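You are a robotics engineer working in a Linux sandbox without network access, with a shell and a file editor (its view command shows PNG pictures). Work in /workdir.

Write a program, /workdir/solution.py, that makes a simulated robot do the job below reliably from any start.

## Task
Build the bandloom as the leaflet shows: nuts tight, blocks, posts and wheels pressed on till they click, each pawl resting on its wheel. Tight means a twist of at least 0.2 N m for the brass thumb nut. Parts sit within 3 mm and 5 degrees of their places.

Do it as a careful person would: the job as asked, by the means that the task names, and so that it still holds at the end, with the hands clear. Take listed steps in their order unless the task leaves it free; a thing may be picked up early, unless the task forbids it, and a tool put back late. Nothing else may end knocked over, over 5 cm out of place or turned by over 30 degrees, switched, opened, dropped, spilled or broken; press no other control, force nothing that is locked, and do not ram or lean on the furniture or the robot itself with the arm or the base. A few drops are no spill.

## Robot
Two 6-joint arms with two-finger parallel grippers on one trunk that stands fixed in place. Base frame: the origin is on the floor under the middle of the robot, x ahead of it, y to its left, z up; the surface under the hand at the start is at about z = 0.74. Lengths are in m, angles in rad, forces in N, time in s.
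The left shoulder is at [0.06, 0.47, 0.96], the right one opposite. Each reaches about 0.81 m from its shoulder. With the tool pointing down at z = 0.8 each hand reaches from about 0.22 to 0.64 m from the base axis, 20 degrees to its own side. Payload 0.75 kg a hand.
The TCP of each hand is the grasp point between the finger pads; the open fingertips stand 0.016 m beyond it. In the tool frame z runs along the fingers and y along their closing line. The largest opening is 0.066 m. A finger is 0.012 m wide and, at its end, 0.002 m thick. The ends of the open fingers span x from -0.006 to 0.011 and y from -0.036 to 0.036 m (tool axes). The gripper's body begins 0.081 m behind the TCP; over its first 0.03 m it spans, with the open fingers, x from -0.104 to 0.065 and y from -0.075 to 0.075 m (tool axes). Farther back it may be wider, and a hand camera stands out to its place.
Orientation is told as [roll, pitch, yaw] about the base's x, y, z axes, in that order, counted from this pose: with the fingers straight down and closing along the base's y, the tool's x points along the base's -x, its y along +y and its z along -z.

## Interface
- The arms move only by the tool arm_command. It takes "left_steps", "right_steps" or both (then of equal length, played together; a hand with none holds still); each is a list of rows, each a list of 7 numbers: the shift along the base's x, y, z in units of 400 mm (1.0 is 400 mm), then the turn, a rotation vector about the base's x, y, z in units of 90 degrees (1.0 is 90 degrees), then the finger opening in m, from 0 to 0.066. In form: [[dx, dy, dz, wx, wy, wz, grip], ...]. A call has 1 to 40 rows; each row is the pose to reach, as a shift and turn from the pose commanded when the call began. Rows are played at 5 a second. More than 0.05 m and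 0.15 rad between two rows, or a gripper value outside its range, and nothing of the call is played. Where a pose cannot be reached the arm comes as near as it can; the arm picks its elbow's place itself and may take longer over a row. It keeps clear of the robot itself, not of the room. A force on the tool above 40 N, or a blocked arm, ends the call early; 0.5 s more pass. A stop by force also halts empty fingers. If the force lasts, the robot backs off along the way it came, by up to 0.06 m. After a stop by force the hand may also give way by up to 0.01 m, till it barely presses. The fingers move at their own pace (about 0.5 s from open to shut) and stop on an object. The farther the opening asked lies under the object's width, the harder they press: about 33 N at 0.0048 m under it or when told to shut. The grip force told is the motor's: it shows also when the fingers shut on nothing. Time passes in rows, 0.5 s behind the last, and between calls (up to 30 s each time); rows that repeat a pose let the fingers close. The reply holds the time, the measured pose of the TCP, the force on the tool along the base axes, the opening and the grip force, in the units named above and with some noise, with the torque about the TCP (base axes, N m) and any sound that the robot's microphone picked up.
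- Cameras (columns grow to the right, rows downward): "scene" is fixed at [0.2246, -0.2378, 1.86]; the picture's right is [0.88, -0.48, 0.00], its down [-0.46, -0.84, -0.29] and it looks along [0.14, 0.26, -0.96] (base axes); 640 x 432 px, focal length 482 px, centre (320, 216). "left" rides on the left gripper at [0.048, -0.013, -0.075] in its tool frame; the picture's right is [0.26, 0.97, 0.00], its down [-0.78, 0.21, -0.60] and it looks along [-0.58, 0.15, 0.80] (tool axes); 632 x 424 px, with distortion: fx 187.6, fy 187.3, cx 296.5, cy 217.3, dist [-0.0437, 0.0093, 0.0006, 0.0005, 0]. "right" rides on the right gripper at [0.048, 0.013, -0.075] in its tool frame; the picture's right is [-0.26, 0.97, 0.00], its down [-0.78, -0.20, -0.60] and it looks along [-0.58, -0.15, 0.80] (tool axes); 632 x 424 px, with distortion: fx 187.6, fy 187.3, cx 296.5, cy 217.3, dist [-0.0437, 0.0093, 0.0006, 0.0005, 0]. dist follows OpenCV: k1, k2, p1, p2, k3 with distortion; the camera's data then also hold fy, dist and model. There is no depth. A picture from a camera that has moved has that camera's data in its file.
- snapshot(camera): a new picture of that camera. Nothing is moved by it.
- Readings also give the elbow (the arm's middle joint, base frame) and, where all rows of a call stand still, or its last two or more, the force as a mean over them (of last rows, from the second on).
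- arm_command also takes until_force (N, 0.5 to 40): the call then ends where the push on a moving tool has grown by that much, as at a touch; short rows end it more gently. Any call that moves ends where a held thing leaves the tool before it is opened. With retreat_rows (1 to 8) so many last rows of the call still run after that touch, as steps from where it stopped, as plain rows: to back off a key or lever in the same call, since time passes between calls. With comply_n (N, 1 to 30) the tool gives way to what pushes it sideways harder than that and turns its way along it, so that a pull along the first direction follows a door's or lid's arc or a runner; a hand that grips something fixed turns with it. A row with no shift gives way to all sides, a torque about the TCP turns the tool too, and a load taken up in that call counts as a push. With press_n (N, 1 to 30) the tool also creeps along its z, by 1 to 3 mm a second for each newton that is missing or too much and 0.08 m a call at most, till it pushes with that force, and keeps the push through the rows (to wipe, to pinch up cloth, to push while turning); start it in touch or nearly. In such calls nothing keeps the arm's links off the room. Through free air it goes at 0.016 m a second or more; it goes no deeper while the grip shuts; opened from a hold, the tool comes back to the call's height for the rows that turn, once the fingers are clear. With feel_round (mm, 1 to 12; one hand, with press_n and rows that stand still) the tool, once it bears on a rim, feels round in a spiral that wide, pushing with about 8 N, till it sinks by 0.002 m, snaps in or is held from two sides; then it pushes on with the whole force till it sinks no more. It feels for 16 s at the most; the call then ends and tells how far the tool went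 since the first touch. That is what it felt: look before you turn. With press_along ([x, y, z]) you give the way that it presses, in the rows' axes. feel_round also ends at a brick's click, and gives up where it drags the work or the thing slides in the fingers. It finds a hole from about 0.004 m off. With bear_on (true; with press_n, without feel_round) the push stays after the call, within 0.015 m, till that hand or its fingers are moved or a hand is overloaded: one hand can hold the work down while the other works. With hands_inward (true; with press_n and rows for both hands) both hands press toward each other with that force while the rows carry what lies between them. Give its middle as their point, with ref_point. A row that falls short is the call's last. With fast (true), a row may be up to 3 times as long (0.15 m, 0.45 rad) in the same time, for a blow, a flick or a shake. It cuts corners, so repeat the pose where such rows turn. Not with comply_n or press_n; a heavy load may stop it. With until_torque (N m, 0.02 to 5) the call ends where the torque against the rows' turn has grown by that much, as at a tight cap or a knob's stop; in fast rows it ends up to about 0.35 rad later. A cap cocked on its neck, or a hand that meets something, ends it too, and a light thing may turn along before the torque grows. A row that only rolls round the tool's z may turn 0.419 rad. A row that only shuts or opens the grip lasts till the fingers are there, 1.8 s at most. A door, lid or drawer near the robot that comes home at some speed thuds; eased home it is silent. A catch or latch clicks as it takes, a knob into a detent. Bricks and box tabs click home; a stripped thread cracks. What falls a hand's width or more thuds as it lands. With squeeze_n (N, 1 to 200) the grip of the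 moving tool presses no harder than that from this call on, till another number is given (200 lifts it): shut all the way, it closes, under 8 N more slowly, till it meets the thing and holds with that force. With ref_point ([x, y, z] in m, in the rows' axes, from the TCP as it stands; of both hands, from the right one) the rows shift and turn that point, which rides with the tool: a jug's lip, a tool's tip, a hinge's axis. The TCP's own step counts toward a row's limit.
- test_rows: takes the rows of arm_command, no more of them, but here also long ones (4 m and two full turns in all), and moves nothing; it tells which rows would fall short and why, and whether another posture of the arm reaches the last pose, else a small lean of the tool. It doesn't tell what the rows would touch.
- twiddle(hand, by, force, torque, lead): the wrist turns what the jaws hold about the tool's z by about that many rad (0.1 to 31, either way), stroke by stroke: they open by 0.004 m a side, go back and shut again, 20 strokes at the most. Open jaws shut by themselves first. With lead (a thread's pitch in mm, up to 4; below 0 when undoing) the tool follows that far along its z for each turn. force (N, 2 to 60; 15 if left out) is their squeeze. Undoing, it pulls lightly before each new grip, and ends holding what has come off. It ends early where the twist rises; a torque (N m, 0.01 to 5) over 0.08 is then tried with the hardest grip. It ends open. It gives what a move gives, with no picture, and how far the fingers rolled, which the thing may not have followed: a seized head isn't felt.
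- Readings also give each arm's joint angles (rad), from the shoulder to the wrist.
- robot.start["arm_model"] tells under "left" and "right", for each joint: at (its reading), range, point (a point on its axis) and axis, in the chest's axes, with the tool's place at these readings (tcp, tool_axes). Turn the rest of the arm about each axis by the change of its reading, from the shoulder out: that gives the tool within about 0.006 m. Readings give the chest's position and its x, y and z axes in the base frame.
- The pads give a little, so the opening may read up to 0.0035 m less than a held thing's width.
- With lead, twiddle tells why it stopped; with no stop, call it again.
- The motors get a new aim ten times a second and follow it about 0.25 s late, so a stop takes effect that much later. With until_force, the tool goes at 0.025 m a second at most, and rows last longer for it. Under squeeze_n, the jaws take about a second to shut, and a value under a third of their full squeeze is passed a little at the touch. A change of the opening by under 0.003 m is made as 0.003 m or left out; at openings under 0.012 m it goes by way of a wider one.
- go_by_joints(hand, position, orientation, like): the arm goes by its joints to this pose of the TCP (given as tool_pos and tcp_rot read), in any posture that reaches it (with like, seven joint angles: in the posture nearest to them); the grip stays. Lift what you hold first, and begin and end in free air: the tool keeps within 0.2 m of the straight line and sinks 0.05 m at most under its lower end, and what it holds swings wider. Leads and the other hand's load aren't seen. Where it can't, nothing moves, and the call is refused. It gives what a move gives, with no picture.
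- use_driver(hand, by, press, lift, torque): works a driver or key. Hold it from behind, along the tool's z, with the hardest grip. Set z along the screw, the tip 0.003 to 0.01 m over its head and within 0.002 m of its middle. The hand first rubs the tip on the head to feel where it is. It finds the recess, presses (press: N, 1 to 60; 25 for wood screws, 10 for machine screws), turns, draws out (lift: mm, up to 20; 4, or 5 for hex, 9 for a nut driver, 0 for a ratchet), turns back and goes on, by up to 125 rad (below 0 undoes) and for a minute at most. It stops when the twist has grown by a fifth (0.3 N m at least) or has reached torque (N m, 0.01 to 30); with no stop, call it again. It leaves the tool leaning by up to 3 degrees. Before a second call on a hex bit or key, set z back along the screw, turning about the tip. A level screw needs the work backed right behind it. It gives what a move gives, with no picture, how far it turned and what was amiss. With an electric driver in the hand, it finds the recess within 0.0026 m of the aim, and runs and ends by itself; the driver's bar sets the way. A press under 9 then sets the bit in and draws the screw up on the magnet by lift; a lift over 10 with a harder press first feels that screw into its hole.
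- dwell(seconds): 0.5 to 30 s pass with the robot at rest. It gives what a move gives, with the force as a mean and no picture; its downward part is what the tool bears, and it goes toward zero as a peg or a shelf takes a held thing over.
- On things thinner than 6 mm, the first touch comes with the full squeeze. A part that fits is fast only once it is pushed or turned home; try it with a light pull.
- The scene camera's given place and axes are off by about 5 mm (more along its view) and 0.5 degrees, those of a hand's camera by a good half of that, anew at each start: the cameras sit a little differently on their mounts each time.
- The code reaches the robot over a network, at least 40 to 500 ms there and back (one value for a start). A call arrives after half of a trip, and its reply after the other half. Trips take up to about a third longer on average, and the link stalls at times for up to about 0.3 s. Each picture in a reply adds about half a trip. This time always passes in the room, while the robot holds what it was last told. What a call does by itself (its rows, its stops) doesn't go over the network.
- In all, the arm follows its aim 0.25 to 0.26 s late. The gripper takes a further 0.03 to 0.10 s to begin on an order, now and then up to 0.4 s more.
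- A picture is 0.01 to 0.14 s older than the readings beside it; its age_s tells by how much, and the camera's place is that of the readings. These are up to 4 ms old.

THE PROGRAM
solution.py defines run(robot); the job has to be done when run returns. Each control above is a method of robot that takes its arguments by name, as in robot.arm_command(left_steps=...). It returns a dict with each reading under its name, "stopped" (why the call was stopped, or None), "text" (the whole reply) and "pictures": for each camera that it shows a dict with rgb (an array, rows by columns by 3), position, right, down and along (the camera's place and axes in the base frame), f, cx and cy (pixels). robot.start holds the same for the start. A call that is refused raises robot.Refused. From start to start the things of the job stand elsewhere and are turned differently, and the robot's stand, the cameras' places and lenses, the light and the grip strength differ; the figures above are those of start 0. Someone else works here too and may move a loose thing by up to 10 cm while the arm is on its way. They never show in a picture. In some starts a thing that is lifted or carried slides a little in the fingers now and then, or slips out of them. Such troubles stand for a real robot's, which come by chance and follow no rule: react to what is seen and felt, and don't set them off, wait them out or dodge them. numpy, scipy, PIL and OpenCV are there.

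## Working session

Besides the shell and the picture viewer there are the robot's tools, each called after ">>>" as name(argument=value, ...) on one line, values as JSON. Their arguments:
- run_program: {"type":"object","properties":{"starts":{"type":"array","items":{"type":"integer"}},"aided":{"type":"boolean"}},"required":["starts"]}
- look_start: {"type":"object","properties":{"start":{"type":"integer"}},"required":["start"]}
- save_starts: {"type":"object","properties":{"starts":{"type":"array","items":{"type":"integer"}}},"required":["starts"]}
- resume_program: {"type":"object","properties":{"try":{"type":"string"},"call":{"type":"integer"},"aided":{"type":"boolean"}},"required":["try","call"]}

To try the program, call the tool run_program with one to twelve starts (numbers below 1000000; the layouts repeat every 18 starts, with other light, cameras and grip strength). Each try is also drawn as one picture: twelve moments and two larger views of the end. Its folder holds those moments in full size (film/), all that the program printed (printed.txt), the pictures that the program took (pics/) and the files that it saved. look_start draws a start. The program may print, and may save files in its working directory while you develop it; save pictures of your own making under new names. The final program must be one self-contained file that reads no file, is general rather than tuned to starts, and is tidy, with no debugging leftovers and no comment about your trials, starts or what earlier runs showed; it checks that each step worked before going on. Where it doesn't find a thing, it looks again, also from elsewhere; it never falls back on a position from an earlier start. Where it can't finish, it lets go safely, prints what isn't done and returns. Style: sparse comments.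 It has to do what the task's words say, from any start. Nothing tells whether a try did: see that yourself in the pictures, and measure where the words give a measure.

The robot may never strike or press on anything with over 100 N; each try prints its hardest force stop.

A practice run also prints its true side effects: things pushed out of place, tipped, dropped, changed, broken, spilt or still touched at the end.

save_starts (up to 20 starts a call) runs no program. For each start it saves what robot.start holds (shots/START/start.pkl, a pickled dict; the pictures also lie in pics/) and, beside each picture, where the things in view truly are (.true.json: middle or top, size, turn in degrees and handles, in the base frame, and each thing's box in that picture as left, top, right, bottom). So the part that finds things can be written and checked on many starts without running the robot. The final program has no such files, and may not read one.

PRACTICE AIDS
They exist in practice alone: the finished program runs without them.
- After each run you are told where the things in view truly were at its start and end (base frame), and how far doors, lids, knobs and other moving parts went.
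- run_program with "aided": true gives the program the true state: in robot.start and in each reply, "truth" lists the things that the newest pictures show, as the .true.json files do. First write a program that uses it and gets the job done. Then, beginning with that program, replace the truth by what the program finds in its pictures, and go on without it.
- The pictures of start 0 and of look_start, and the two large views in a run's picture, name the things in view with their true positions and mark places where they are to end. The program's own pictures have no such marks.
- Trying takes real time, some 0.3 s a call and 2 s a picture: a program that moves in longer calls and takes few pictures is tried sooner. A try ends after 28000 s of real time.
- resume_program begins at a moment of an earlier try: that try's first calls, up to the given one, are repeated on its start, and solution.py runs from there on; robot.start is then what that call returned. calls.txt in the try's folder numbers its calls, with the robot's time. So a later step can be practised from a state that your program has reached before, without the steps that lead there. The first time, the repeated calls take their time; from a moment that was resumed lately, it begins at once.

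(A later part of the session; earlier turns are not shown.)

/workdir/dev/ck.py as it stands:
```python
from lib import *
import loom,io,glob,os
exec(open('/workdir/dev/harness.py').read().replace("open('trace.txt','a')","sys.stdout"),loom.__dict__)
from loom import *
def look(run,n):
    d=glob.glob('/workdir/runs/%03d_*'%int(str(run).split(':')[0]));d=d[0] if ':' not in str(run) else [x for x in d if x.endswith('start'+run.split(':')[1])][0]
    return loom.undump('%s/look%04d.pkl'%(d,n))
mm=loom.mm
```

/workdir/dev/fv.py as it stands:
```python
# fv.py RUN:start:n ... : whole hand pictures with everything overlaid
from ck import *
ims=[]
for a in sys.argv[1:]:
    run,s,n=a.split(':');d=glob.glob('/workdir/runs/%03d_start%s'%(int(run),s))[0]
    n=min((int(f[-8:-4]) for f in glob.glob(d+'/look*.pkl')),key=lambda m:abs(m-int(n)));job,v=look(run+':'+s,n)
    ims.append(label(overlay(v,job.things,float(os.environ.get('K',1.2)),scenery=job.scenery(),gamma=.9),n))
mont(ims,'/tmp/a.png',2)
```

>>> run_program(starts=[19,20,22,23,24,26,27,29,30,33,34,35])

```text
start 19: the program ran to its end; ended at 2429 s after 971 calls; force stops 0; side effects: hl brace1 on the floor; picture: runs/040_start19/film.png
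truly, at the start (base frame, m): band loom base middle [0.525, 0.2, 0.779], turned -90.0 degrees; eared loom side middle [0.478, 0.648, 0.793], turned -151.0 degrees; plain loom side middle [0.49, 0.475, 0.786], turned -180.0 degrees; notched brace middle [0.555, -0.118, 0.76], turned 0.0 degrees; round warp beam middle [0.554, -0.001, 0.771], turned -90.0 degrees; notched brace middle [0.555, -0.164, 0.76], turned 0.0 degrees; round warp beam middle [0.554, -0.063, 0.771], turned -90.0 degrees; orange pawl middle [0.353, -0.162, 0.755], turned -180.0 degrees; orange pawl middle [0.378, 0.028, 0.755], turned -95.0 degrees; white rigid heddle middle [0.55, 0.397, 0.794], turned -90.0 degrees; yellow weft bobbin middle [0.322, -0.256, 0.767], turned -6.0 degrees; brass thumb nut middle [0.384, 0.411, 0.756], turned -78.0 degrees; brass thumb nut middle [0.34, 0.251, 0.756], turned 172.0 degrees; black ratchet wheel middle [0.32, 0.062, 0.763], turned -21.0 degrees; black ratchet wheel middle [0.309, -0.096, 0.761], turned 60.0 degrees; bearing block middle [0.322, 0.169, 0.756], turned -90.0 degrees
truly, at the end (base frame, m): band loom base middle [0.467, 0.222, 0.779], turned -90.0 degrees; eared loom side middle [0.38, 0.222, 0.809], turned -90.0 degrees; plain loom side middle [0.503, 0.222, 0.802], turned 90.0 degrees; notched brace middle [0.338, -0.502, 0.011], turned 59.0 degrees; round warp beam middle [0.553, 0.0, 0.771], turned -90.0 degrees; notched brace middle [0.446, 0.277, 0.806], turned 0.0 degrees; round warp beam middle [0.553, -0.062, 0.771], turned -90.0 degrees; orange pawl middle [0.352, -0.161, 0.755], turned -180.0 degrees; orange pawl middle [0.436, -0.351, 0.746], turned -3.0 degrees; white rigid heddle middle [0.549, 0.398, 0.794], turned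 -90.0 degrees; yellow weft bobbin middle [0.322, -0.256, 0.767], turned -6.0 degrees; brass thumb nut middle [0.406, 0.222, 0.782], turned -109.0 degrees; brass thumb nut middle [0.486, 0.222, 0.782], turned 45.0 degrees; black ratchet wheel middle [0.319, 0.063, 0.763], turned -21.0 degrees; black ratchet wheel middle [0.306, -0.096, 0.761], turned 61.0 degrees; bearing block middle [0.321, 0.17, 0.756], turned -90.0 degrees
undone ['brace', 'beam', 'beam', 'block', 'block', 'block', 'block', 'wheel', 'wheel', 'pawl', 'pawl', 'post', 'post', 'bobbin', 'heddle']

start 20: the program ran to its end; ended at 2639 s after 1033 calls; force stops 0; side effects: hl brace2 on the floor; picture: runs/040_start20/film.png
truly, at the start (base frame, m): band loom base middle [0.575, 0.15, 0.779], turned -90.0 degrees; eared loom side middle [0.577, 0.576, 0.793], turned -163.0 degrees; plain loom side middle [0.54, 0.425, 0.786], turned -180.0 degrees; notched brace middle [0.605, -0.168, 0.76], turned 0.0 degrees; round warp beam middle [0.604, -0.051, 0.771], turned -90.0 degrees; notched brace middle [0.605, -0.214, 0.76], turned 0.0 degrees; round warp beam middle [0.604, -0.113, 0.771], turned -90.0 degrees; orange pawl middle [0.403, -0.212, 0.755], turned -180.0 degrees; orange pawl middle [0.381, -0.279, 0.755], turned 148.0 degrees; white rigid heddle middle [0.6, 0.347, 0.794], turned -90.0 degrees; yellow weft bobbin middle [0.561, -0.287, 0.776], turned 66.0 degrees; brass thumb nut middle [0.373, 0.28, 0.756], turned -4.0 degrees; brass thumb nut middle [0.355, 0.405, 0.749], turned -13.0 degrees; black ratchet wheel middle [0.381, -0.071, 0.763], turned -173.0 degrees; black ratchet wheel middle [0.48, -0.284, 0.763], turned -112.0 degrees; bearing block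 middle [0.366, 0.231, 0.756], turned 3.0 degrees
truly, at the end (base frame, m): band loom base middle [0.488, 0.177, 0.779], turned -95.0 degrees; eared loom side middle [0.401, 0.183, 0.809], turned -95.0 degrees; plain loom side middle [0.524, 0.173, 0.802], turned 86.0 degrees; notched brace middle [0.472, 0.232, 0.806], turned -5.0 degrees; round warp beam middle [0.604, -0.051, 0.771], turned -90.0 degrees; notched brace middle [0.312, -0.6, 0.006], turned -104.0 degrees; round warp beam middle [0.603, -0.111, 0.771], turned -90.0 degrees; orange pawl middle [0.403, -0.212, 0.755], turned -180.0 degrees; orange pawl middle [0.381, -0.279, 0.755], turned 147.0 degrees; white rigid heddle middle [0.6, 0.348, 0.794], turned -90.0 degrees; yellow weft bobbin middle [0.561, -0.286, 0.776], turned 66.0 degrees; brass thumb nut middle [0.507, 0.175, 0.783], turned -3.0 degrees; brass thumb nut middle [0.427, 0.181, 0.782], turned 97.0 degrees; black ratchet wheel middle [0.381, -0.071, 0.763], turned -173.0 degrees; black ratchet wheel middle [0.48, -0.283, 0.763], turned -112.0 degrees; bearing block middle [0.466, 0.503, 0.756], turned -1.0 degrees
undone ['brace', 'beam', 'beam', 'block', 'block', 'block', 'block', 'wheel', 'wheel', 'pawl', 'pawl', 'post', 'post', 'bobbin', 'heddle']

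start 22: the program ran to its end; ended at 4493 s after 1744 calls; force stops 0; side effects: none; picture: runs/040_start22/film.png
truly, at the start (base frame, m): band loom base middle [0.525, 0.15, 0.779], turned -90.0 degrees; eared loom side middle [0.535, 0.577, 0.793], turned -14.0 degrees; plain loom side middle [0.49, 0.425, 0.786], turned -180.0 degrees; notched brace middle [0.555, -0.168, 0.76], turned 0.0 degrees; round warp beam middle [0.554, -0.051, 0.771], turned -90.0 degrees; notched brace middle [0.555, -0.214, 0.76], turned 0.0 degrees; round warp beam middle [0.554, -0.113, 0.771], turned -90.0 degrees; orange pawl middle [0.353, -0.212, 0.755], turned -180.0 degrees; orange pawl middle [0.302, -0.057, 0.746], turned 84.0 degrees; white rigid heddle middle [0.55, 0.347, 0.794], turned -90.0 degrees; yellow weft bobbin middle [0.462, -0.258, 0.776], turned -54.0 degrees; brass thumb nut middle [0.329, 0.152, 0.756], turned -16.0 degrees; brass thumb nut middle [0.383, 0.243, 0.756], turned 174.0 degrees; black ratchet wheel middle [0.352, -0.062, 0.763], turned -90.0 degrees; black ratchet wheel middle [0.352, -0.264, 0.763], turned -158.0 degrees; bearing block middle [0.409, -0.305, 0.751], turned 127.0 degrees
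truly, at the end (base frame, m): band loom base middle [0.437, 0.181, 0.779], turned -95.0 degrees; eared loom side middle [0.35, 0.189, 0.809], turned -95.0 degrees; plain loom side middle [0.473, 0.178, 0.802], turned 85.0 degrees; notched brace middle [0.421, 0.238, 0.806], turned -5.0 degrees; round warp beam middle [0.399, 0.069, 0.816], turned -95.0 degrees; notched brace middle [0.412, 0.128, 0.806], turned 175.0 degrees; round warp beam middle [0.419, 0.298, 0.816], turned 85.0 degrees; orange pawl middle [0.329, 0.29, 0.844], turned 85.0 degrees; orange pawl middle [0.313, 0.093, 0.844], turned -95.0 degrees; white rigid heddle middle [0.55, 0.348, 0.794], turned -90.0 degrees; yellow weft bobbin middle [0.461, -0.257, 0.776], turned -54.0 degrees; brass thumb nut middle [0.456, 0.18, 0.782], turned 23.0 degrees; brass thumb nut middle [0.377, 0.186, 0.782], turned 171.0 degrees; black ratchet wheel middle [0.3, 0.077, 0.816], turned 85.0 degrees; black ratchet wheel middle [0.321, 0.307, 0.816], turned 85.0 degrees; bearing block middle [0.325, 0.076, 0.839], turned 84.0 degrees
undone ['post', 'bobbin', 'heddle']

start 23: the program ran to its end; ended at 6144 s after 1841 calls; force stops 0; side effects: hl brace2 on the floor; hl wheel1 on the floor; hl wheel2 on the floor; hl pawl2 on the floor; hl rest2 on the floor; picture: runs/040_start23/film.png
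truly, at the start (base frame, m): band loom base middle [0.526, 0.1, 0.779], turned -90.0 degrees; eared loom side middle [0.49, 0.489, 0.793], turned 180.0 degrees; plain loom side middle [0.49, 0.375, 0.786], turned 180.0 degrees; notched brace middle [0.555, -0.218, 0.76], turned 0.0 degrees; round warp beam middle [0.554, -0.101, 0.771], turned -90.0 degrees; notched brace middle [0.67, -0.279, 0.76], turned 5.0 degrees; round warp beam middle [0.554, -0.163, 0.771], turned -90.0 degrees; orange pawl middle [0.353, -0.262, 0.755], turned -180.0 degrees; orange pawl middle [0.428, -0.357, 0.751], turned -75.0 degrees; white rigid heddle middle [0.55, 0.297, 0.794], turned -90.0 degrees; yellow weft bobbin middle [0.348, -0.114, 0.776], turned 153.0 degrees; brass thumb nut middle [0.352, 0.129, 0.756], turned 165.0 degrees; brass thumb nut middle [0.3, 0.35, 0.747], turned -165.0 degrees; black ratchet wheel middle [0.32, 0.069, 0.763], turned -75.0 degrees; black ratchet wheel middle [0.308, -0.192, 0.761], turned 118.0 degrees; bearing block middle [0.369, -0.187, 0.756], turned 54.0 degrees
truly, at the end (base frame, m): band loom base middle [0.344, -0.32, 0.779], turned -117.0 degrees; eared loom side middle [0.461, 0.008, 0.793], turned 165.0 degrees; plain loom side middle [0.483, 0.19, 0.782], turned 74.0 degrees; notched brace middle [0.382, -0.693, 0.76], turned -12.0 degrees; round warp beam middle [0.406, -0.581, 0.771], turned -103.0 degrees; round warp beam middle [0.392, -0.641, 0.771], turned -103.0 degrees; white rigid heddle middle [0.49, -0.199, 0.794], turned -103.0 degrees; yellow weft bobbin middle [0.202, -0.546, 0.776], turned 141.0 degrees; brass thumb nut middle [0.324, -0.075, 0.756], turned 162.0 degrees; brass thumb nut middle [0.3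, 0.35, 0.747], turned -165.0 degrees; bearing block middle [0.218, -0.466, 0.756], turned -165.0 degrees; long felt board middle [0.388, -0.372, 0.756], turned -103.0 degrees
undone ['plain side', 'eared side', 'nut', 'nut', 'brace', 'brace', 'beam', 'beam', 'block', 'block', 'block', 'block', 'wheel', 'wheel', 'pawl', 'pawl', 'post', 'post', 'bobbin', 'heddle']

start 24: the program ran to its end; ended at 2910 s after 1070 calls; force stops 0; side effects: none; picture: runs/040_start24/film.png
truly, at the start (base frame, m): band loom base middle [0.526, 0.198, 0.779], turned -90.0 degrees; eared loom side middle [0.428, 0.659, 0.791], turned -18.0 degrees; plain loom side middle [0.488, 0.473, 0.786], turned -180.0 degrees; notched brace middle [0.557, -0.12, 0.76], turned 0.0 degrees; round warp beam middle [0.556, -0.003, 0.771], turned -90.0 degrees; notched brace middle [0.558, -0.166, 0.76], turned 0.0 degrees; round warp beam middle [0.556, -0.065, 0.771], turned -90.0 degrees; orange pawl middle [0.356, -0.165, 0.755], turned -180.0 degrees; orange pawl middle [0.31, -0.081, 0.753], turned -132.0 degrees; white rigid heddle middle [0.549, 0.395, 0.794], turned -90.0 degrees; yellow weft bobbin middle [0.398, -0.092, 0.776], turned 123.0 degrees; brass thumb nut middle [0.344, 0.394, 0.756], turned -90.0 degrees; brass thumb nut middle [0.401, 0.394, 0.756], turned -90.0 degrees; black ratchet wheel middle [0.342, 0.263, 0.763], turned -113.0 degrees; black ratchet wheel middle [0.341, 0.069, 0.763], turned -7.0 degrees; bearing block middle [0.35, -0.028, 0.756], turned 26.0 degrees
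truly, at the end (base frame, m): band loom base middle [0.453, 0.211, 0.779], turned -91.0 degrees; eared loom side middle [0.367, 0.214, 0.809], turned -91.0 degrees; plain loom side middle [0.489, 0.21, 0.802], turned 89.0 degrees; notched brace middle [0.406, 0.158, 0.806], turned -1.0 degrees; round warp beam middle [0.555, -0.003, 0.771], turned -90.0 degrees; notched brace middle [0.434, 0.267, 0.806], turned -2.0 degrees; round warp beam middle [0.556, -0.065, 0.771], turned -90.0 degrees; orange pawl middle [0.356, -0.165, 0.755], turned -180.0 degrees; orange pawl middle [0.308, -0.081, 0.752], turned -130.0 degrees; white rigid heddle middle [0.549, 0.395, 0.794], turned -90.0 degrees; yellow weft bobbin middle [0.398, -0.092, 0.776], turned 123.0 degrees; brass thumb nut middle [0.393, 0.213, 0.782], turned 103.0 degrees; brass thumb nut middle [0.472, 0.211, 0.782], turned -83.0 degrees; black ratchet wheel middle [0.358, 0.568, 0.763], turned 42.0 degrees; black ratchet wheel middle [0.382, -0.296, 0.754], turned 39.0 degrees; bearing block middle [0.35, -0.028, 0.756], turned 26.0 degrees
undone ['brace', 'beam', 'beam', 'block', 'block', 'block', 'block', 'wheel', 'wheel', 'pawl', 'pawl', 'post', 'post', 'bobbin', 'heddle']

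start 26: the program ran to its end; ended at 2974 s after 1425 calls; force stops 0; side effects: none; picture: runs/040_start26/film.png
truly, at the start (base frame, m): band loom base middle [0.526, 0.2, 0.779], turned -90.0 degrees; eared loom side middle [0.434, 0.667, 0.792], turned -48.0 degrees; plain loom side middle [0.49, 0.475, 0.786], turned 180.0 degrees; notched brace middle [0.555, -0.118, 0.76], turned 0.0 degrees; round warp beam middle [0.554, -0.001, 0.771], turned -90.0 degrees; notched brace middle [0.555, -0.164, 0.76], turned 0.0 degrees; round warp beam middle [0.554, -0.063, 0.771], turned -90.0 degrees; orange pawl middle [0.353, -0.162, 0.755], turned -180.0 degrees; orange pawl middle [0.419, -0.234, 0.755], turned 14.0 degrees; white rigid heddle middle [0.55, 0.397, 0.794], turned -90.0 degrees; yellow weft bobbin middle [0.478, -0.216, 0.776], turned -90.0 degrees; brass thumb nut middle [0.333, 0.262, 0.756], turned -147.0 degrees; brass thumb nut middle [0.305, 0.2, 0.749], turned -46.0 degrees; black ratchet wheel middle [0.308, 0.009, 0.761], turned 40.0 degrees; black ratchet wheel middle [0.303, -0.107, 0.76], turned 97.0 degrees; bearing block middle [0.343, -0.202, 0.756], turned 102.0 degrees
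truly, at the end (base frame, m): band loom base middle [0.485, 0.216, 0.779], turned -94.0 degrees; eared loom side middle [0.531, 0.212, 0.809], turned 86.0 degrees; plain loom side middle [0.408, 0.222, 0.802], turned -95.0 degrees; notched brace middle [0.47, 0.272, 0.806], turned -4.0 degrees; round warp beam middle [0.468, 0.333, 0.816], turned -94.0 degrees; notched brace middle [0.461, 0.162, 0.806], turned 175.0 degrees; round warp beam middle [0.449, 0.104, 0.816], turned -94.0 degrees; orange pawl middle [0.342, 0.296, 0.755], turned -144.0 degrees; orange pawl middle [0.322, 0.314, 0.754], turned -168.0 degrees; white rigid heddle middle [0.551, 0.397, 0.794], turned -90.0 degrees; yellow weft bobbin middle [0.479, -0.216, 0.776], turned -90.0 degrees; brass thumb nut middle [0.425, 0.221, 0.782], turned -40.0 degrees; brass thumb nut middle [0.505, 0.215, 0.782], turned 43.0 degrees; black ratchet wheel middle [0.369, 0.34, 0.816], turned 86.0 degrees; black ratchet wheel middle [0.351, 0.111, 0.816], turned 86.0 degrees; bearing block middle [0.538, 0.096, 0.839], turned -91.0 degrees
undone ['pawl', 'pawl', 'post', 'post', 'bobbin', 'heddle']

start 27: the program ran to its end; ended at 5161 s after 2217 calls; force stops 0; side effects: none; picture: runs/040_start27/film.png
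truly, at the start (base frame, m): band loom base middle [0.5, 0.104, 0.779], turned 3.0 degrees; eared loom side middle [0.44, 0.602, 0.792], turned -158.0 degrees; plain loom side middle [0.49, 0.425, 0.786], turned -180.0 degrees; notched brace middle [0.555, -0.168, 0.76], turned 0.0 degrees; round warp beam middle [0.554, -0.051, 0.771], turned -90.0 degrees; notched brace middle [0.555, -0.214, 0.76], turned 0.0 degrees; round warp beam middle [0.554, -0.113, 0.771], turned -90.0 degrees; orange pawl middle [0.353, -0.212, 0.755], turned -180.0 degrees; orange pawl middle [0.371, -0.278, 0.755], turned 125.0 degrees; white rigid heddle middle [0.55, 0.347, 0.794], turned -90.0 degrees; yellow weft bobbin middle [0.464, -0.309, 0.767], turned -117.0 degrees; brass thumb nut middle [0.329, 0.276, 0.756], turned 153.0 degrees; brass thumb nut middle [0.443, 0.289, 0.756], turned 79.0 degrees; black ratchet wheel middle [0.352, -0.062, 0.763], turned -90.0 degrees; black ratchet wheel middle [0.327, -0.148, 0.763], turned 20.0 degrees; bearing block middle [0.418, -0.05, 0.766], turned -90.0 degrees
truly, at the end (base frame, m): band loom base middle [0.472, 0.207, 0.779], turned -4.0 degrees; eared loom side middle [0.466, 0.121, 0.809], turned -4.0 degrees; plain loom side middle [0.475, 0.244, 0.802], turned 176.0 degrees; notched brace middle [0.416, 0.191, 0.806], turned -94.0 degrees; round warp beam middle [0.585, 0.171, 0.816], turned 176.0 degrees; notched brace middle [0.526, 0.183, 0.806], turned 86.0 degrees; round warp beam middle [0.355, 0.189, 0.816], turned -5.0 degrees; orange pawl middle [0.365, 0.1, 0.846], turned 176.0 degrees; orange pawl middle [0.562, 0.084, 0.844], turned -4.0 degrees; white rigid heddle middle [0.568, 0.353, 0.794], turned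 -90.0 degrees; yellow weft bobbin middle [0.549, 0.297, 0.792], turned -70.0 degrees; brass thumb nut middle [0.473, 0.227, 0.782], turned -112.0 degrees; brass thumb nut middle [0.467, 0.147, 0.782], turned -78.0 degrees; black ratchet wheel middle [0.348, 0.09, 0.816], turned -5.0 degrees; black ratchet wheel middle [0.577, 0.073, 0.816], turned 176.0 degrees; bearing block middle [0.592, 0.26, 0.839], turned -5.0 degrees
undone ['heddle']

start 29: the program ran to its end; ended at 5407 s after 1858 calls; force stops 3, the hardest at 40 N; side effects: hl pawl1 on the floor; hl pawl2 on the floor; picture: runs/040_start29/film.png
truly, at the start (base frame, m): band loom base middle [0.525, 0.1, 0.779], turned -90.0 degrees; eared loom side middle [0.466, 0.51, 0.793], turned 163.0 degrees; plain loom side middle [0.49, 0.375, 0.786], turned 180.0 degrees; notched brace middle [0.555, -0.218, 0.76], turned 0.0 degrees; round warp beam middle [0.554, -0.101, 0.771], turned -90.0 degrees; notched brace middle [0.555, -0.264, 0.76], turned 0.0 degrees; round warp beam middle [0.554, -0.163, 0.771], turned -90.0 degrees; orange pawl middle [0.353, -0.262, 0.755], turned -180.0 degrees; orange pawl middle [0.301, -0.096, 0.746], turned 110.0 degrees; white rigid heddle middle [0.55, 0.297, 0.794], turned -90.0 degrees; yellow weft bobbin middle [0.503, -0.36, 0.767], turned -66.0 degrees; brass thumb nut middle [0.319, 0.272, 0.756], turned 158.0 degrees; brass thumb nut middle [0.383, 0.256, 0.756], turned -173.0 degrees; black ratchet wheel middle [0.341, 0.104, 0.763], turned -134.0 degrees; black ratchet wheel middle [0.324, -0.204, 0.763], turned -65.0 degrees; bearing block middle [0.363, -0.095, 0.756], turned -17.0 degrees
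truly, at the end (base frame, m): band loom base middle [0.373, 0.1, 0.779], turned -100.0 degrees; eared loom side middle [0.418, 0.092, 0.809], turned 80.0 degrees; plain loom side middle [0.297, 0.113, 0.802], turned -100.0 degrees; notched brace middle [0.362, 0.157, 0.806], turned -10.0 degrees; round warp beam middle [0.326, -0.009, 0.816], turned -100.0 degrees; notched brace middle [0.344, 0.049, 0.806], turned -10.0 degrees; round warp beam middle [0.366, 0.218, 0.816], turned 80.0 degrees; orange pawl middle [0.004, 0.371, 0.006], turned 123.0 degrees; white rigid heddle middle [0.504, 0.267, 0.794], turned -98.0 degrees; yellow weft bobbin middle [0.492, -0.39, 0.767], turned -43.0 degrees; brass thumb nut middle [0.392, 0.097, 0.782], turned 168.0 degrees; brass thumb nut middle [0.313, 0.11, 0.782], turned 66.0 degrees; black ratchet wheel middle [0.229, 0.008, 0.816], turned 80.0 degrees; black ratchet wheel middle [0.268, 0.234, 0.816], turned -100.0 degrees; bearing block middle [0.292, 0.231, 0.839], turned 80.0 degrees; bearing block middle [0.413, -0.024, 0.839], turned -101.0 degrees
undone ['pawl', 'post', 'post', 'bobbin', 'heddle']

start 30: the program ran to its end; ended at 3737 s after 1541 calls; force stops 0; side effects: none; picture: runs/040_start30/film.png
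truly, at the start (base frame, m): band loom base middle [0.527, 0.187, 0.779], turned -90.0 degrees; eared loom side middle [0.539, 0.654, 0.791], turned -25.0 degrees; plain loom side middle [0.491, 0.462, 0.786], turned -180.0 degrees; notched brace middle [0.557, -0.131, 0.76], turned 0.0 degrees; round warp beam middle [0.556, -0.014, 0.771], turned -90.0 degrees; notched brace middle [0.557, -0.177, 0.76], turned 0.0 degrees; round warp beam middle [0.556, -0.076, 0.771], turned -90.0 degrees; orange pawl middle [0.355, -0.175, 0.755], turned -180.0 degrees; orange pawl middle [0.355, -0.225, 0.755], turned -180.0 degrees; white rigid heddle middle [0.551, 0.384, 0.794], turned -90.0 degrees; yellow weft bobbin middle [0.419, -0.043, 0.776], turned 117.0 degrees; brass thumb nut middle [0.303, 0.344, 0.752], turned -82.0 degrees; brass thumb nut middle [0.343, 0.269, 0.756], turned -172.0 degrees; black ratchet wheel middle [0.337, -0.021, 0.763], turned -23.0 degrees; black ratchet wheel middle [0.31, -0.101, 0.761], turned -118.0 degrees; bearing block middle [0.332, 0.038, 0.756], turned 30.0 degrees
truly, at the end (base frame, m): band loom base middle [0.466, 0.218, 0.779], turned -114.0 degrees; eared loom side middle [0.388, 0.254, 0.809], turned -114.0 degrees; plain loom side middle [0.5, 0.204, 0.802], turned 66.0 degrees; notched brace middle [0.471, 0.277, 0.806], turned -24.0 degrees; round warp beam middle [0.395, 0.125, 0.816], turned -114.0 degrees; notched brace middle [0.426, 0.177, 0.806], turned 156.0 degrees; round warp beam middle [0.488, 0.335, 0.816], turned 66.0 degrees; orange pawl middle [0.399, 0.356, 0.844], turned 66.0 degrees; orange pawl middle [0.333, 0.203, 0.834], turned 67.0 degrees; white rigid heddle middle [0.553, 0.384,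 0.794], turned -90.0 degrees; yellow weft bobbin middle [0.421, -0.043, 0.776], turned 117.0 degrees; brass thumb nut middle [0.411, 0.243, 0.782], turned 32.0 degrees; brass thumb nut middle [0.484, 0.21, 0.782], turned 4.0 degrees; black ratchet wheel middle [0.304, 0.165, 0.816], turned -114.0 degrees; black ratchet wheel middle [0.398, 0.376, 0.816], turned 66.0 degrees; bearing block middle [0.57, 0.298, 0.839], turned 64.0 degrees
undone ['pawl', 'post', 'post', 'bobbin', 'heddle']

start 33: the program ran to its end; ended at 3481 s after 1584 calls; force stops 0; side effects: none; picture: runs/040_start33/film.png
truly, at the start (base frame, m): band loom base middle [0.525, 0.2, 0.779], turned -90.0 degrees; eared loom side middle [0.541, 0.593, 0.793], turned 5.0 degrees; plain loom side middle [0.49, 0.475, 0.786], turned 180.0 degrees; notched brace middle [0.555, -0.118, 0.76], turned 0.0 degrees; round warp beam middle [0.554, -0.001, 0.771], turned -90.0 degrees; notched brace middle [0.555, -0.164, 0.76], turned 0.0 degrees; round warp beam middle [0.554, -0.063, 0.771], turned -90.0 degrees; orange pawl middle [0.353, -0.162, 0.755], turned 180.0 degrees; orange pawl middle [0.343, -0.205, 0.755], turned -157.0 degrees; white rigid heddle middle [0.55, 0.397, 0.794], turned -90.0 degrees; yellow weft bobbin middle [0.478, -0.216, 0.776], turned -90.0 degrees; brass thumb nut middle [0.377, 0.306, 0.756], turned 27.0 degrees; brass thumb nut middle [0.32, 0.268, 0.756], turned 123.0 degrees; black ratchet wheel middle [0.357, 0.021, 0.763], turned -18.0 degrees; black ratchet wheel middle [0.341, 0.178, 0.763], turned 57.0 degrees; bearing block middle [0.423, -0.029, 0.756], turned -92.0 degrees
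truly, at the end (base frame, m): band loom base middle [0.464, 0.216, 0.779], turned -99.0 degrees; eared loom side middle [0.379, 0.229, 0.809], turned -99.0 degrees; plain loom side middle [0.5, 0.209, 0.802], turned 81.0 degrees; notched brace middle [0.453, 0.272, 0.806], turned -9.0 degrees; round warp beam middle [0.418, 0.106, 0.816], turned -99.0 degrees; notched brace middle [0.435, 0.164, 0.806], turned 171.0 degrees; round warp beam middle [0.455, 0.333, 0.816], turned 81.0 degrees; orange pawl middle [0.365, 0.331, 0.844], turned 81.0 degrees; orange pawl middle [0.335, 0.136, 0.844], turned -99.0 degrees; white rigid heddle middle [0.439, 0.22, 0.84], turned -99.0 degrees; yellow weft bobbin middle [0.547, 0.132, 0.792], turned -151.0 degrees; brass thumb nut middle [0.483, 0.212, 0.782], turned -97.0 degrees; brass thumb nut middle [0.404, 0.225, 0.782], turned -96.0 degrees; black ratchet wheel middle [0.357, 0.349, 0.816], turned 81.0 degrees; black ratchet wheel middle [0.32, 0.121, 0.816], turned -99.0 degrees; bearing block middle [0.381, 0.345, 0.839], turned -99.0 degrees
undone []

start 34: the program ran to its end; ended at 6224 s after 1864 calls; force stops 4, the hardest at 49 N; side effects: hl nut2 on the floor; hl wheel1 on the floor; hl keeper2 on the floor; hl rest1 on the floor; hl bobbin on the floor; picture: runs/040_start34/film.png
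truly, at the start (base frame, m): band loom base middle [0.526, 0.2, 0.779], turned -90.0 degrees; eared loom side middle [0.537, 0.643, 0.794], turned 167.0 degrees; plain loom side middle [0.49, 0.475, 0.786], turned 180.0 degrees; notched brace middle [0.555, -0.118, 0.76], turned 0.0 degrees; round warp beam middle [0.554, -0.001, 0.771], turned -90.0 degrees; notched brace middle [0.555, -0.164, 0.76], turned 0.0 degrees; round warp beam middle [0.554, -0.063, 0.771], turned -90.0 degrees; orange pawl middle [0.353, -0.162, 0.755], turned -180.0 degrees; orange pawl middle [0.347, -0.126, 0.755], turned -10.0 degrees; white rigid heddle middle [0.55, 0.397, 0.794], turned -90.0 degrees; yellow weft bobbin middle [0.333, -0.287, 0.755], turned 169.0 degrees; brass thumb nut middle [0.379, 0.217, 0.756], turned 111.0 degrees; brass thumb nut middle [0.306, 0.252, 0.749], turned 34.0 degrees; black ratchet wheel middle [0.316, 0.114, 0.763], turned -118.0 degrees; black ratchet wheel middle [0.348, -0.044, 0.763], turned 72.0 degrees; bearing block middle [0.382, 0.299, 0.756], turned -32.0 degrees
truly, at the end (base frame, m): band loom base middle [0.344, -0.041, 0.779], turned -96.0 degrees; eared loom side middle [0.449, 0.671, 0.785], turned 60.0 degrees; plain loom side middle [0.365, 0.262, 0.781], turned 131.0 degrees; notched brace middle [0.403, -0.391, 0.76], turned -3.0 degrees; round warp beam middle [0.409, -0.277, 0.771], turned -94.0 degrees; notched brace middle [0.4, -0.437, 0.76], turned -4.0 degrees; round warp beam middle [0.405, -0.338, 0.771], turned -94.0 degrees; orange pawl middle [0.199, -0.422, 0.755], turned 176.0 degrees; orange pawl middle [0.195, -0.385, 0.755], turned -13.0 degrees; white rigid heddle middle [0.283, 0.113, 0.767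], turned -96.0 degrees; brass thumb nut middle [0.271, 0.171, 0.761], turned -129.0 degrees; black ratchet wheel middle [0.201, -0.304, 0.763], turned 68.0 degrees; bearing block middle [0.224, 0.287, 0.756], turned 139.0 degrees; bearing block middle [0.31, -0.492, 0.756], turned 80.0 degrees; bearing block middle [0.208, -0.237, 0.756], turned -16.0 degrees; heddle post middle [0.466, -0.495, 0.788], turned -4.0 degrees
undone ['plain side', 'eared side', 'nut', 'nut', 'brace', 'brace', 'beam', 'beam', 'block', 'block', 'block', 'block', 'wheel', 'wheel', 'pawl', 'pawl', 'post', 'post', 'bobbin', 'heddle']

start 35: the program ran to its end; ended at 1206 s after 482 calls; force stops 0; side effects: none; picture: runs/040_start35/film.png
truly, at the start (base frame, m): band loom base middle [0.486, 0.225, 0.779], turned -173.0 degrees; eared loom side middle [0.485, 0.654, 0.792], turned 17.0 degrees; plain loom side middle [0.49, 0.475, 0.786], turned -180.0 degrees; notched brace middle [0.555, -0.118, 0.76], turned 0.0 degrees; round warp beam middle [0.554, -0.001, 0.771], turned -90.0 degrees; notched brace middle [0.555, -0.164, 0.76], turned 0.0 degrees; round warp beam middle [0.554, -0.063, 0.771], turned -90.0 degrees; orange pawl middle [0.353, -0.162, 0.755], turned 180.0 degrees; orange pawl middle [0.353, -0.212, 0.755], turned -180.0 degrees; white rigid heddle middle [0.55, 0.397, 0.794], turned -90.0 degrees; yellow weft bobbin middle [0.478, -0.216, 0.776], turned -90.0 degrees; brass thumb nut middle [0.303, 0.435, 0.748], turned 138.0 degrees; brass thumb nut middle [0.4, 0.415, 0.756], turned 95.0 degrees; black ratchet wheel middle [0.352, -0.012, 0.763], turned -90.0 degrees; black ratchet wheel middle [0.305, -0.093, 0.761], turned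 153.0 degrees; bearing block middle [0.393, 0.045, 0.756], turned -132.0 degrees
truly, at the end (base frame, m): band loom base middle [0.466, 0.207, 0.779], turned 179.0 degrees; eared loom side middle [0.467, 0.293, 0.809], turned 179.0 degrees; plain loom side middle [0.465, 0.17, 0.802], turned -1.0 degrees; notched brace middle [0.555, -0.118, 0.76], turned 0.0 degrees; round warp beam middle [0.554, -0.002, 0.771], turned -90.0 degrees; notched brace middle [0.555, -0.164, 0.76], turned 0.0 degrees; round warp beam middle [0.554, -0.064, 0.771], turned -90.0 degrees; orange pawl middle [0.353, -0.162, 0.755], turned 180.0 degrees; orange pawl middle [0.353, -0.212, 0.755], turned 180.0 degrees; white rigid heddle middle [0.55, 0.397, 0.794], turned -90.0 degrees; yellow weft bobbin middle [0.478, -0.216, 0.776], turned -90.0 degrees; brass thumb nut middle [0.466, 0.187, 0.782], turned 162.0 degrees; brass thumb nut middle [0.445, 0.162, 0.787], turned -15.0 degrees; black ratchet wheel middle [0.352, -0.012, 0.763], turned -90.0 degrees; black ratchet wheel middle [0.304, -0.093, 0.76], turned 153.0 degrees; bearing block middle [0.393, 0.045, 0.756], turned -132.0 degrees
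undone ['nut', 'brace', 'brace', 'beam', 'beam', 'block', 'block', 'block', 'block', 'wheel', 'wheel', 'pawl', 'pawl', 'post', 'post', 'bobbin', 'heddle']
```

```bash
cd /workdir; for s in 19 20 22 23 24 26 27 29 30 33 34 35; do echo "=== $s"; grep -E "MISHAP|GAVE|END" runs/040_start$s/trace.txt | sed -e 's/MISHAP //' -e 's/the //g' | cut -c1-70 | awk '{k=$0; sub(/^\[[0-9]*\] /,"",k); if(k==p){printf "%s",$1} else {printf "; %s",$0}; p=k} END{print ""}'; done
```

```text
=== 19
; [68] block is not where it was; [616] no way for right arm[620]; [732] no brace is to be found[769]; [806] brace is not where it was; [901] no brace is to be found[937][971]; [971] GAVE UP no brace is to be found; [971] END cpu 170 mem 303 UNDONE ['brace', 'beam', 'beam', 'block', 'b
=== 20
; [736] no way for right arm[740]; [851] no brace is to be found[887][922][958][995][1033]; [1033] GAVE UP no brace is to be found; [1033] END cpu 162 mem 300 UNDONE ['brace', 'beam', 'beam', 'block', '
=== 22
; [1372] post is not in its place; [1467] no post is to be found[1503][1537][1572][1608]; [1645] post is not where it was; [1743] fingers missed post; [1743] GAVE UP fingers missed post; [1744] END cpu 344 mem 296 UNDONE ['post', 'bobbin', 'heddle']
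=== 23
; [634] plain side does not go in[692]; [706] fingers missed plain side; [753] plain side is not in its place; [1727] no plain side is to be found[1761][1795]; [1840] fingers missed plain side; [1840] GAVE UP fingers missed plain side; [1841] END cpu 693 mem 338 UNDONE ['plain side', 'eared side', 'nut', 
=== 24
; [738] brace is not in its place; [807] fingers missed brace; [901] no brace is to be found[936][969][1002][1036][1070]; [1070] GAVE UP no brace is to be found; [1070] END cpu 165 mem 290 UNDONE ['brace', 'beam', 'beam', 'block', '
=== 26
; [958] pawl slipped out; [1021] pawl is not in its place[1068][1129][1239][1325][1379][1425]; [1425] GAVE UP pawl is not in its place; [1425] END cpu 144 mem 294 UNDONE ['pawl', 'pawl', 'post', 'post', 'bo
=== 27
; [158] nut is not where it was; [505] nut does not come tight; [786] brace does not go in[876]; [880] no way for right arm; [938] brace does not go in; [1172] block is not in its place; [1196] no way to move block[1216]; [1342] block does not click; [1385] block is not in its place; [1423] no way to move block[1441][1460]; [1501] block is not where it was; [1841] pawl does not go in; [2039] fingers missed heddle; [2065] heddle is not where it was[2091]; [2156] fingers missed heddle; [2214] heddle cannot be got at[2215][2216][2217]; [2217] GAVE UP heddle cannot be got at; [2217] END cpu 256 mem 326 UNDONE ['heddle']
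=== 29
; [137] block is not where it was; [616] no way for right arm[620]; [1139] pawl is not in its place; [1207] pawl slipped out; [1386] pawl is not where it was; [1493] pawl slipped out; [1637] pawl is not where it was; [1718] right arm stopped: stopped in row 4 (right hand): force on tool; [1722] right arm stopped: stopped in row 6 (right hand): force on tool; [1725] pawl slipped out; [1849] right arm stopped: stopped in row 9 (right hand): force on tool; [1857] pawl is not where it was; [1857] GAVE UP pawl is not where it was; [1858] END cpu 413 mem 321 UNDONE ['pawl', 'post', 'post', 'bobbin', '
=== 30
; [416] fingers missed nut; [838] beam slipped out; [1403] pawl is not in its place; [1500] no pawl is to be found; [1536] pawl cannot be got at[1537][1538][1539][1540][1541]; [1541] GAVE UP pawl cannot be got at; [1541] END cpu 220 mem 292 UNDONE ['pawl', 'post', 'post', 'bobbin', '
=== 33
; [932] no way to move block; [1001] fingers missed block; [1318] post is not where it was; [1393] post is not in its place; [1584] END cpu 180 mem 279 UNDONE []
=== 34
; [368] nut slipped out[409]; [550] plain side is not in its place; [1562] plain side is not where it was; [1664] plain side is not in its place; [1790] plain side does not go in; [1796] left arm stopped: stopped in row 10 (left hand): force on tool ; [1844] left arm stopped: stopped in row 11 (left hand): force on tool ; [1850] left arm stopped: stopped in row 8 (left hand): force on tool p; [1854] left arm stopped: stopped in row 4 (left hand): force on tool p; [1854] GAVE UP left arm stopped: stopped in row 4 (left hand): force o; [1864] END cpu 617 mem 338 UNDONE ['plain side', 'eared side', 'nut', 
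=== 35
; [228] nut is not in its place; [467] no way to move nut; [476] nut cannot be got at[477][478][479][480][481][482]; [482] GAVE UP nut cannot be got at; [482] END cpu 205 mem 257 UNDONE ['nut', 'brace', 'brace', 'beam', 'be
```

```bash
cd /workdir; sed -n '/^\[60[0-9]\]/,/^\[70[0-9]\]/p' runs/040_start19/trace.txt | grep -v "loom " | cut -c1-220 | head -40; echo; sed -n '/^\[60[0-9]\]/,/^\[66[0-9]\]/p' runs/040_start29/trace.txt | grep -v "loom " | cut -c1-220 | head -30
```

```text
[601]   hold -0.3 -0.3 -1.2 11.1 -7.4 -0.1 fit 0.69
[603]   across fit 0.78
[608]   close left brace miss 0.5 -0.9 0.0 1.3 0.9 -0.4 gap 20.9 21.9 33.1
[613]   hold 0.2 0.2 0.6 -18.0 10.6 11.9 fit 0.73
[613] == checkpoint 612 holding brace cpu 64
[613] plan brace 4.2 ['L21', 'R11', 'L11']
[616]   hold 0.4 0.1 0.4 3.7 -5.0 1.3 fit 0.78
[616] MISHAP no way for the right arm
[618] plan brace 4.2 ['L21', 'R11', 'L11']
[620]   hold -0.9 -0.1 -1.1 6.1 13.9 -4.2 fit 0.74
[620] MISHAP no way for the right arm
[621] aside [ 0.3446 -0.505 ] 61.4 0.46 0.74
[621] plan brace 2.4 ['L21', 'R11']
[624]   hold 0.2 -0.0 0.9 -3.4 -8.5 -1.5 fit 0.75
[627]   across fit 0.68
[630]   close right brace miss -0.1 0.1 -0.5 -4.3 -1.4 -4.0 gap 11.0 11.4 33.5
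[634]   hold -0.0 -0.9 0.2 14.4 10.6 2.9 fit 0.67
[634] == checkpoint 633 holding brace cpu 77
[634] plan brace 0.1 ['R11']
[637]   hold 0.2 -0.1 0.1 6.7 -4.6 -8.1 fit 0.71
[639]   >> arm_command  heard: thud
[643] lost brace [ 0.3427 -0.5054  0.7509]
[652] refind brace 0.02 0.19 []
[664] refind brace 0.11 0.19 []
[698] search []
[732] search []
[732] MISHAP no brace is to be found
[769] search []
[769] MISHAP no brace is to be found
[804] search [('brace', array([ 0.2788, -0.3086,  0.7471]), np.float64(-0.3))]
[804] plan brace 4.0 ['R22', 'L11']
[806]   seen -1.1 -0.7 0.0 -5.0 5.7 52.9 fit 0.19
[806] MISHAP the brace is not where it was
[808] lost brace [ 0.2788 -0.3086  0.7471]
[817] refind brace 0.02 0.38 []
[830] refind brace 0.11 0.39 []
[865] search []
[901] search []
[901] MISHAP no brace is to be found
[937] search []

[601]   hold 1.1 -0.3 0.9 4.9 21.6 5.1 fit 0.62
[603]   across fit 0.69
[608]   close left brace miss 0.3 0.6 -0.3 -4.9 0.7 1.8 gap 21.0 21.9 29.2
[613]   hold -0.5 -0.4 -0.5 1.4 6.0 -19.9 fit 0.69
[613] == checkpoint 612 holding brace cpu 77
[613] plan brace 4.2 ['L21', 'R11', 'L11']
[616]   hold -0.5 -0.0 -0.9 14.1 10.4 6.8 fit 0.61
[616] MISHAP no way for the right arm
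[618] plan brace 4.2 ['L21', 'R11', 'L11']
[620]   hold -0.1 -0.0 -0.2 6.5 3.9 3.8 fit 0.60
[620] MISHAP no way for the right arm
[621] aside [0.4466 0.425 ] 24.2 0.58 0.7488444067761276
[621] plan brace 4.3 ['L21', 'R22', 'L11']
[623]   hold 0.7 0.0 1.0 -13.7 -12.2 -1.3 fit 0.72
[625]   across fit 0.48
[631]   close right brace miss -0.2 -0.5 -0.2 2.7 -0.6 -0.2 gap 20.9 21.9 29.6
[635]   hold 1.1 -0.3 -0.6 11.9 18.4 7.6 fit 0.52
[635] == checkpoint 634 holding brace cpu 90
[635] plan brace 2.1 ['R21', 'L11']
[637]   hold 0.5 -0.1 0.1 2.8 5.7 -1.4 fit 0.52
[639]   across fit 0.67
[642]   close left brace miss -0.7 -0.1 -0.1 3.5 0.2 2.4 gap 10.9 11.4 29.2
[646]   hold -0.2 -0.8 -0.7 10.2 -1.7 4.8 fit 0.61
[646] == checkpoint 645 holding brace cpu 91
[646] plan brace 0.2 ['L11']
[648]   hold -1.1 -0.3 -1.2 17.0 -45.5 5.5 fit 0.71
[654] plan brace 0.1 ['L11']
[656]   seen -0.4 1.0 0.0 -6.9 7.9 -0.6 fit 0.74
[658]   seen -0.0 -0.5 0.1 3.6 -7.9 -0.4 fit 0.78
[663]   close left brace miss -0.3 0.1 -0.2 -2.1 1.2 -1.6 gap 11.2 11.4 29.2
```

```bash
cd /workdir; cat > dev/seg.sh <<'E'
#!/bin/bash
# seg.sh RUN START a b [width]
awk -v a=$3 -v b=$4 '{n=substr($1,2)+0; if(substr($1,1,1)=="[" && n>=a && n<=b) print}' /workdir/runs/$(printf %03d $1)_start$2/trace.txt | grep -v "  loom [0-9]\|== checkpoint" | sed -e 's/array(//g; s/np.float64//g; s/  */ /g' | cut -c1-${5:-120}
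E
chmod +x dev/seg.sh; dev/seg.sh 40 22 1335 1440; echo; dev/seg.sh 40 33 1360 1420; echo;  dev/seg.sh 40 24 690 830
```

```text
[1343] sight 4 0.50
[1343] placed 0.1 -1.9 -0.3 -3.1 -13.4 5.8 post
[1343] approach left 0.00 [0. 0. 0.] 0 -103 119
[1350] press 6 -0.2 -0.4 -0.3 [ 0.2 -0.9 9. ]
[1351] press 10 -0.2 0.2 -0.4 [ 2. -1.8 14.9]
[1352] press 14 -0.3 0.1 -0.4 [ 0. -0.9 14.4]
[1353] press 18 -0.3 0.2 -0.4 [ 1.8 -2.3 17.7]
[1354] press 22 -0.3 -0.0 -0.4 [ 1.5 -1.4 19.2]
[1355] press 26 -0.4 -0.0 -0.5 [ 2.3 -1. 20. ]
[1356] press 30 -0.4 0.1 -0.5 [ 2.6 -1.8 25.4]
[1357] press 34 -0.1 -0.1 -0.5 [ 3.1 -1.8 28.2]
[1358] press 38 -0.2 -0.3 -0.6 [ 1.8 0.1 28.5]
[1359] press 42 -0.2 -0.1 -0.6 [ 2.8 -1.2 33.9]
[1362] sight 1 0.67
[1362] placed -0.4 -4.1 -2.9 -15.9 1.5 -16.6 post
[1372] sight 4 0.37
[1372] placed -1.2 -0.6 -0.2 16.2 17.1 50.9 post
[1372] MISHAP the post is not in its place
[1373] loom fit 0.72 0.72 0.2 -1.6 -0.0 0.0 0.1 7.2
[1373] lost post [0.332 0.1925 0.8384]
[1381] refind post 0.02 0.43 []
[1399] refind post 0.11 0.44 []
[1435] search []

[1363] hover 0.3 -0.4 12.6 1.2 -1.4 2.2
[1364] tap 0.1 2.2 11.6 11.3 -4.6 -4.9 [-1.6 2.1 10.2]
[1366] hold -0.2 0.7 -0.4 -13.0 -29.4 -1.0 fit 0.57
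[1366] spiral 2.6 3.2 11.9 -13.9 -19.2 2.6 [ 3.6 -0.4 3.6]
[1367] tap 1.5 2.6 11.9 12.7 -7.3 -1.4 [-0.4 1. 11.1]
[1369] hold 0.8 -0.3 -0.3 4.3 -2.0 3.1 fit 0.57
[1369] spiral -0.3 0.3 5.4 4.4 2.6 -4.2 [ 4. -3.3 -1.8]
[1370] tap -1.4 -2.9 0.5 5.2 -1.0 -1.8 [-2.9 2.8 3.9]
[1371] hold 1.0 0.2 -0.4 -6.1 9.9 -3.7 fit 0.56
[1371] in -0.1 -0.2 0.9 16.7 -9.3 2.5
[1372] press 6 -0.9 -1.4 0.1 [ 1.4 0.1 10.1]
[1373] press 10 -0.9 -1.4 -0.0 [ 0.9 -0.5 14.1]
[1374] press 14 -0.8 -1.3 -0.0 [ 0.7 -2. 15.1]
[1375] press 18 -0.8 -1.3 -0.1 [ 0.1 0.2 15.7]
[1376] press 22 -0.8 -1.3 -0.1 [-0.5 0.5 19.2]
[1377] press 26 -0.9 -1.3 -0.2 [ 1.4 0.7 24.1]
[1381] sight 1 0.36
[1381] placed 0.5 0.2 -2.3 7.7 13.1 -92.6 post
[1393] sight 4 0.35
[1393] placed -0.2 -0.1 -0.1 19.6 17.5 -5.1 post
[1393] MISHAP the post is not in its place
[1394] loom fit 0.70 0.70 0.4 0.1 0.1 0.0 0.2 4.0
[1394] lost post [0.3646 0.2308 0.8375]
[1402] refind post 0.02 0.34 [([0.3238, 0.239 , 0.7605]), (0.11))]
[1402] plan post 4.4 ['L27', 'R31', 'L16']
[1404] seen -0.1 0.1 0.7 27.4 -22.3 11.9 fit 0.61
[1406] seen 0.6 -0.3 0.8 -12.5 -28.1 -17.6 fit 0.53
[1412] close left post miss 0.2 -1.4 -2.0 3.6 -2.1 -0.5 gap 26.4 26.8 32.7
[1414] hold 0.3 -0.5 -0.6 -4.6 5.6 -3.1 fit 0.62
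[1414] plan post 4.3 ['L26', 'R31', 'L16']
[1416] hold 0.2 -0.1 0.0 -2.8 12.0 -4.3 fit 0.65
[1418] across fit 0.66

[691] hold 1.4 -0.7 1.2 17.9 22.9 -2.0 fit 0.33
[691] plan brace 2.1 ['R23', 'L11']
[693] hold -8.0 -3.1 13.8 172.8 -42.6 12.9 fit 0.46
[695] across fit 0.59
[701] close left brace miss 0.2 0.5 -0.1 -1.6 1.2 4.2 gap 11.5 11.4 33.2
[706] hold 0.1 -0.2 -0.5 -17.1 -43.0 -28.5 fit 0.64
[706] plan brace 0.0 ['L12']
[708] hold -0.5 0.2 -0.9 -16.8 -39.6 7.1 fit 0.60
[710] hold 0.0 -0.2 0.2 15.1 -8.3 5.2 fit 0.61
[714] hover 0.2 1.9 23.0 4.0 -2.0 6.5
[715] tap 0.1 -0.5 15.1 -2.7 -0.8 6.0 [-0.8 0.1 -0.8]
[716] tap 0.2 -0.4 10.7 -1.9 1.2 4.0 [-3.2 2.8 2.7]
[717] tap 0.4 0.1 10.5 -0.6 -3.6 5.6 [-4.1 4.4 9.2]
[719] hold -0.5 0.5 -0.0 -20.8 -72.6 25.3 fit 0.65
[719] spiral 1.3 -0.9 10.9 -67.1 -28.0 -15.0 [ 3.4 -1.3 3.3]
[720] tap 0.9 1.8 10.6 6.3 -9.2 -3.2 [0.5 0.6 8.8]
[722] hold 0.9 0.2 1.0 -8.9 3.3 -0.7 fit 0.61
[722] spiral 1.0 -3.6 4.3 2.0 -7.3 -0.6 [-5.2 4.6 4.9]
[723] tap 0.9 -2.0 2.8 -5.5 -3.7 -0.9 [-4.9 4.7 6.3]
[724] hold 0.5 0.2 0.3 -7.3 -31.4 -2.3 fit 0.61
[724] in 1.1 -3.3 2.3 -35.0 -9.9 2.6
[727] sight 1 0.64
[727] placed 0.2 0.4 -4.7 2.1 -17.5 6.7 brace
[738] sight 4 0.44
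[738] placed -0.4 1.6 -2.2 -78.6 -28.8 -6.1 brace
[738] MISHAP the brace is not in its place
[739] loom fit 0.78 0.78 -0.4 0.9 0.0 0.0 -0.0 1.3
[739] lost brace [0.431 0.1622 0.8033]
[747] refind brace 0.02 0.70 []
[766] refind brace 0.11 0.67 []
[798] search [('brace', [0.2623, 0.6522, 0.7468]), (-0.29))]
[798] plan brace 4.7 ['L22', 'R22', 'L11']
[800] seen 1.0 0.5 -0.1 15.4 -3.2 3.3 fit 0.35
[802] seen 0.4 0.4 -0.1 -28.0 -8.7 -0.3 fit 0.54
[805] close left brace miss 0.2 0.1 0.5 -1.4 2.6 -3.1 gap 0.0 21.9 25.5
[807] MISHAP the fingers missed the brace
[809] loom fit 0.78 0.78 -0.9 1.6 0.0 0.0 0.0 -6.2
[809] lost brace [0.2636 0.6532 0.7468]
[817] refind brace 0.02 0.40 []
[830] refind brace 0.11 0.40 []
```

```bash
cd /workdir/dev; ./seg.sh 40 24 640 693; K=1.0 python fv.py 40:24:691 40:24:693 40:24:695 40:24:710 40:24:727 40:24:738
```

```text
[640] hold -0.7 0.0 0.5 2.5 -4.9 1.6 fit 0.76
[644] hover -0.4 -1.0 21.4 -3.5 -1.5 2.4
[645] tap -0.1 -0.6 11.9 -1.9 3.3 1.0 [ 2.1 -2. -1.6]
[646] tap 0.4 -0.1 3.4 -2.6 -1.0 1.9 [ 0.6 0.1 -1.6]
[647] tap 0.0 -0.2 0.2 -0.6 0.1 -0.7 [-5.4 2. 2.3]
[648] hold -0.3 0.3 0.6 -7.2 -18.9 1.1 fit 0.78
[648] in -0.1 -0.0 -0.6 18.3 5.3 -4.9
[651] sight 1 0.78
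[651] placed 0.1 0.2 -0.2 0.7 -14.0 0.5 brace
[653] loom fit 0.78 0.78 -0.5 0.1 0.0 -0.0 -0.0 2.5
[653] plan brace 5.4 ['R11', 'L11']
[655] seen 0.1 -0.3 0.0 -12.6 -4.3 -2.6 fit 0.86
[657] seen -0.4 -0.1 -0.1 -0.0 5.7 1.2 fit 0.85
[660] close right brace miss -0.5 0.1 -0.9 1.6 -3.6 5.5 gap 11.0 11.4 33.0
[662] hold -2.6 -0.2 0.8 -14.8 -37.4 -17.0 fit 0.80
[662] plan brace 2.6 ['R11', 'L11']
[665] hold 1.6 0.0 -1.3 5.4 23.7 8.1 fit 0.72
[667] across fit 0.73
[672] close left brace miss -0.3 -0.1 -0.9 -0.3 -2.2 1.9 gap 11.0 11.4 33.0
[676] hold 2.4 2.0 -7.7 -188.5 -272.9 -12.7 fit 0.55
[676] plan brace 4.3 ['L11', 'R22', 'L11']
[678] hold 0.0 -0.1 -0.1 -2.0 -7.9 -1.5 fit 0.61
[681] across fit 0.27
[687] close right brace miss 0.3 -0.2 0.3 -2.4 -2.9 -1.8 gap 23.0 21.9 33.0
[691] hold 1.4 -0.7 1.2 17.9 22.9 -2.0 fit 0.33
[691] plan brace 2.1 ['R23', 'L11']
[693] hold -8.0 -3.1 13.8 172.8 -42.6 12.9 fit 0.46
```

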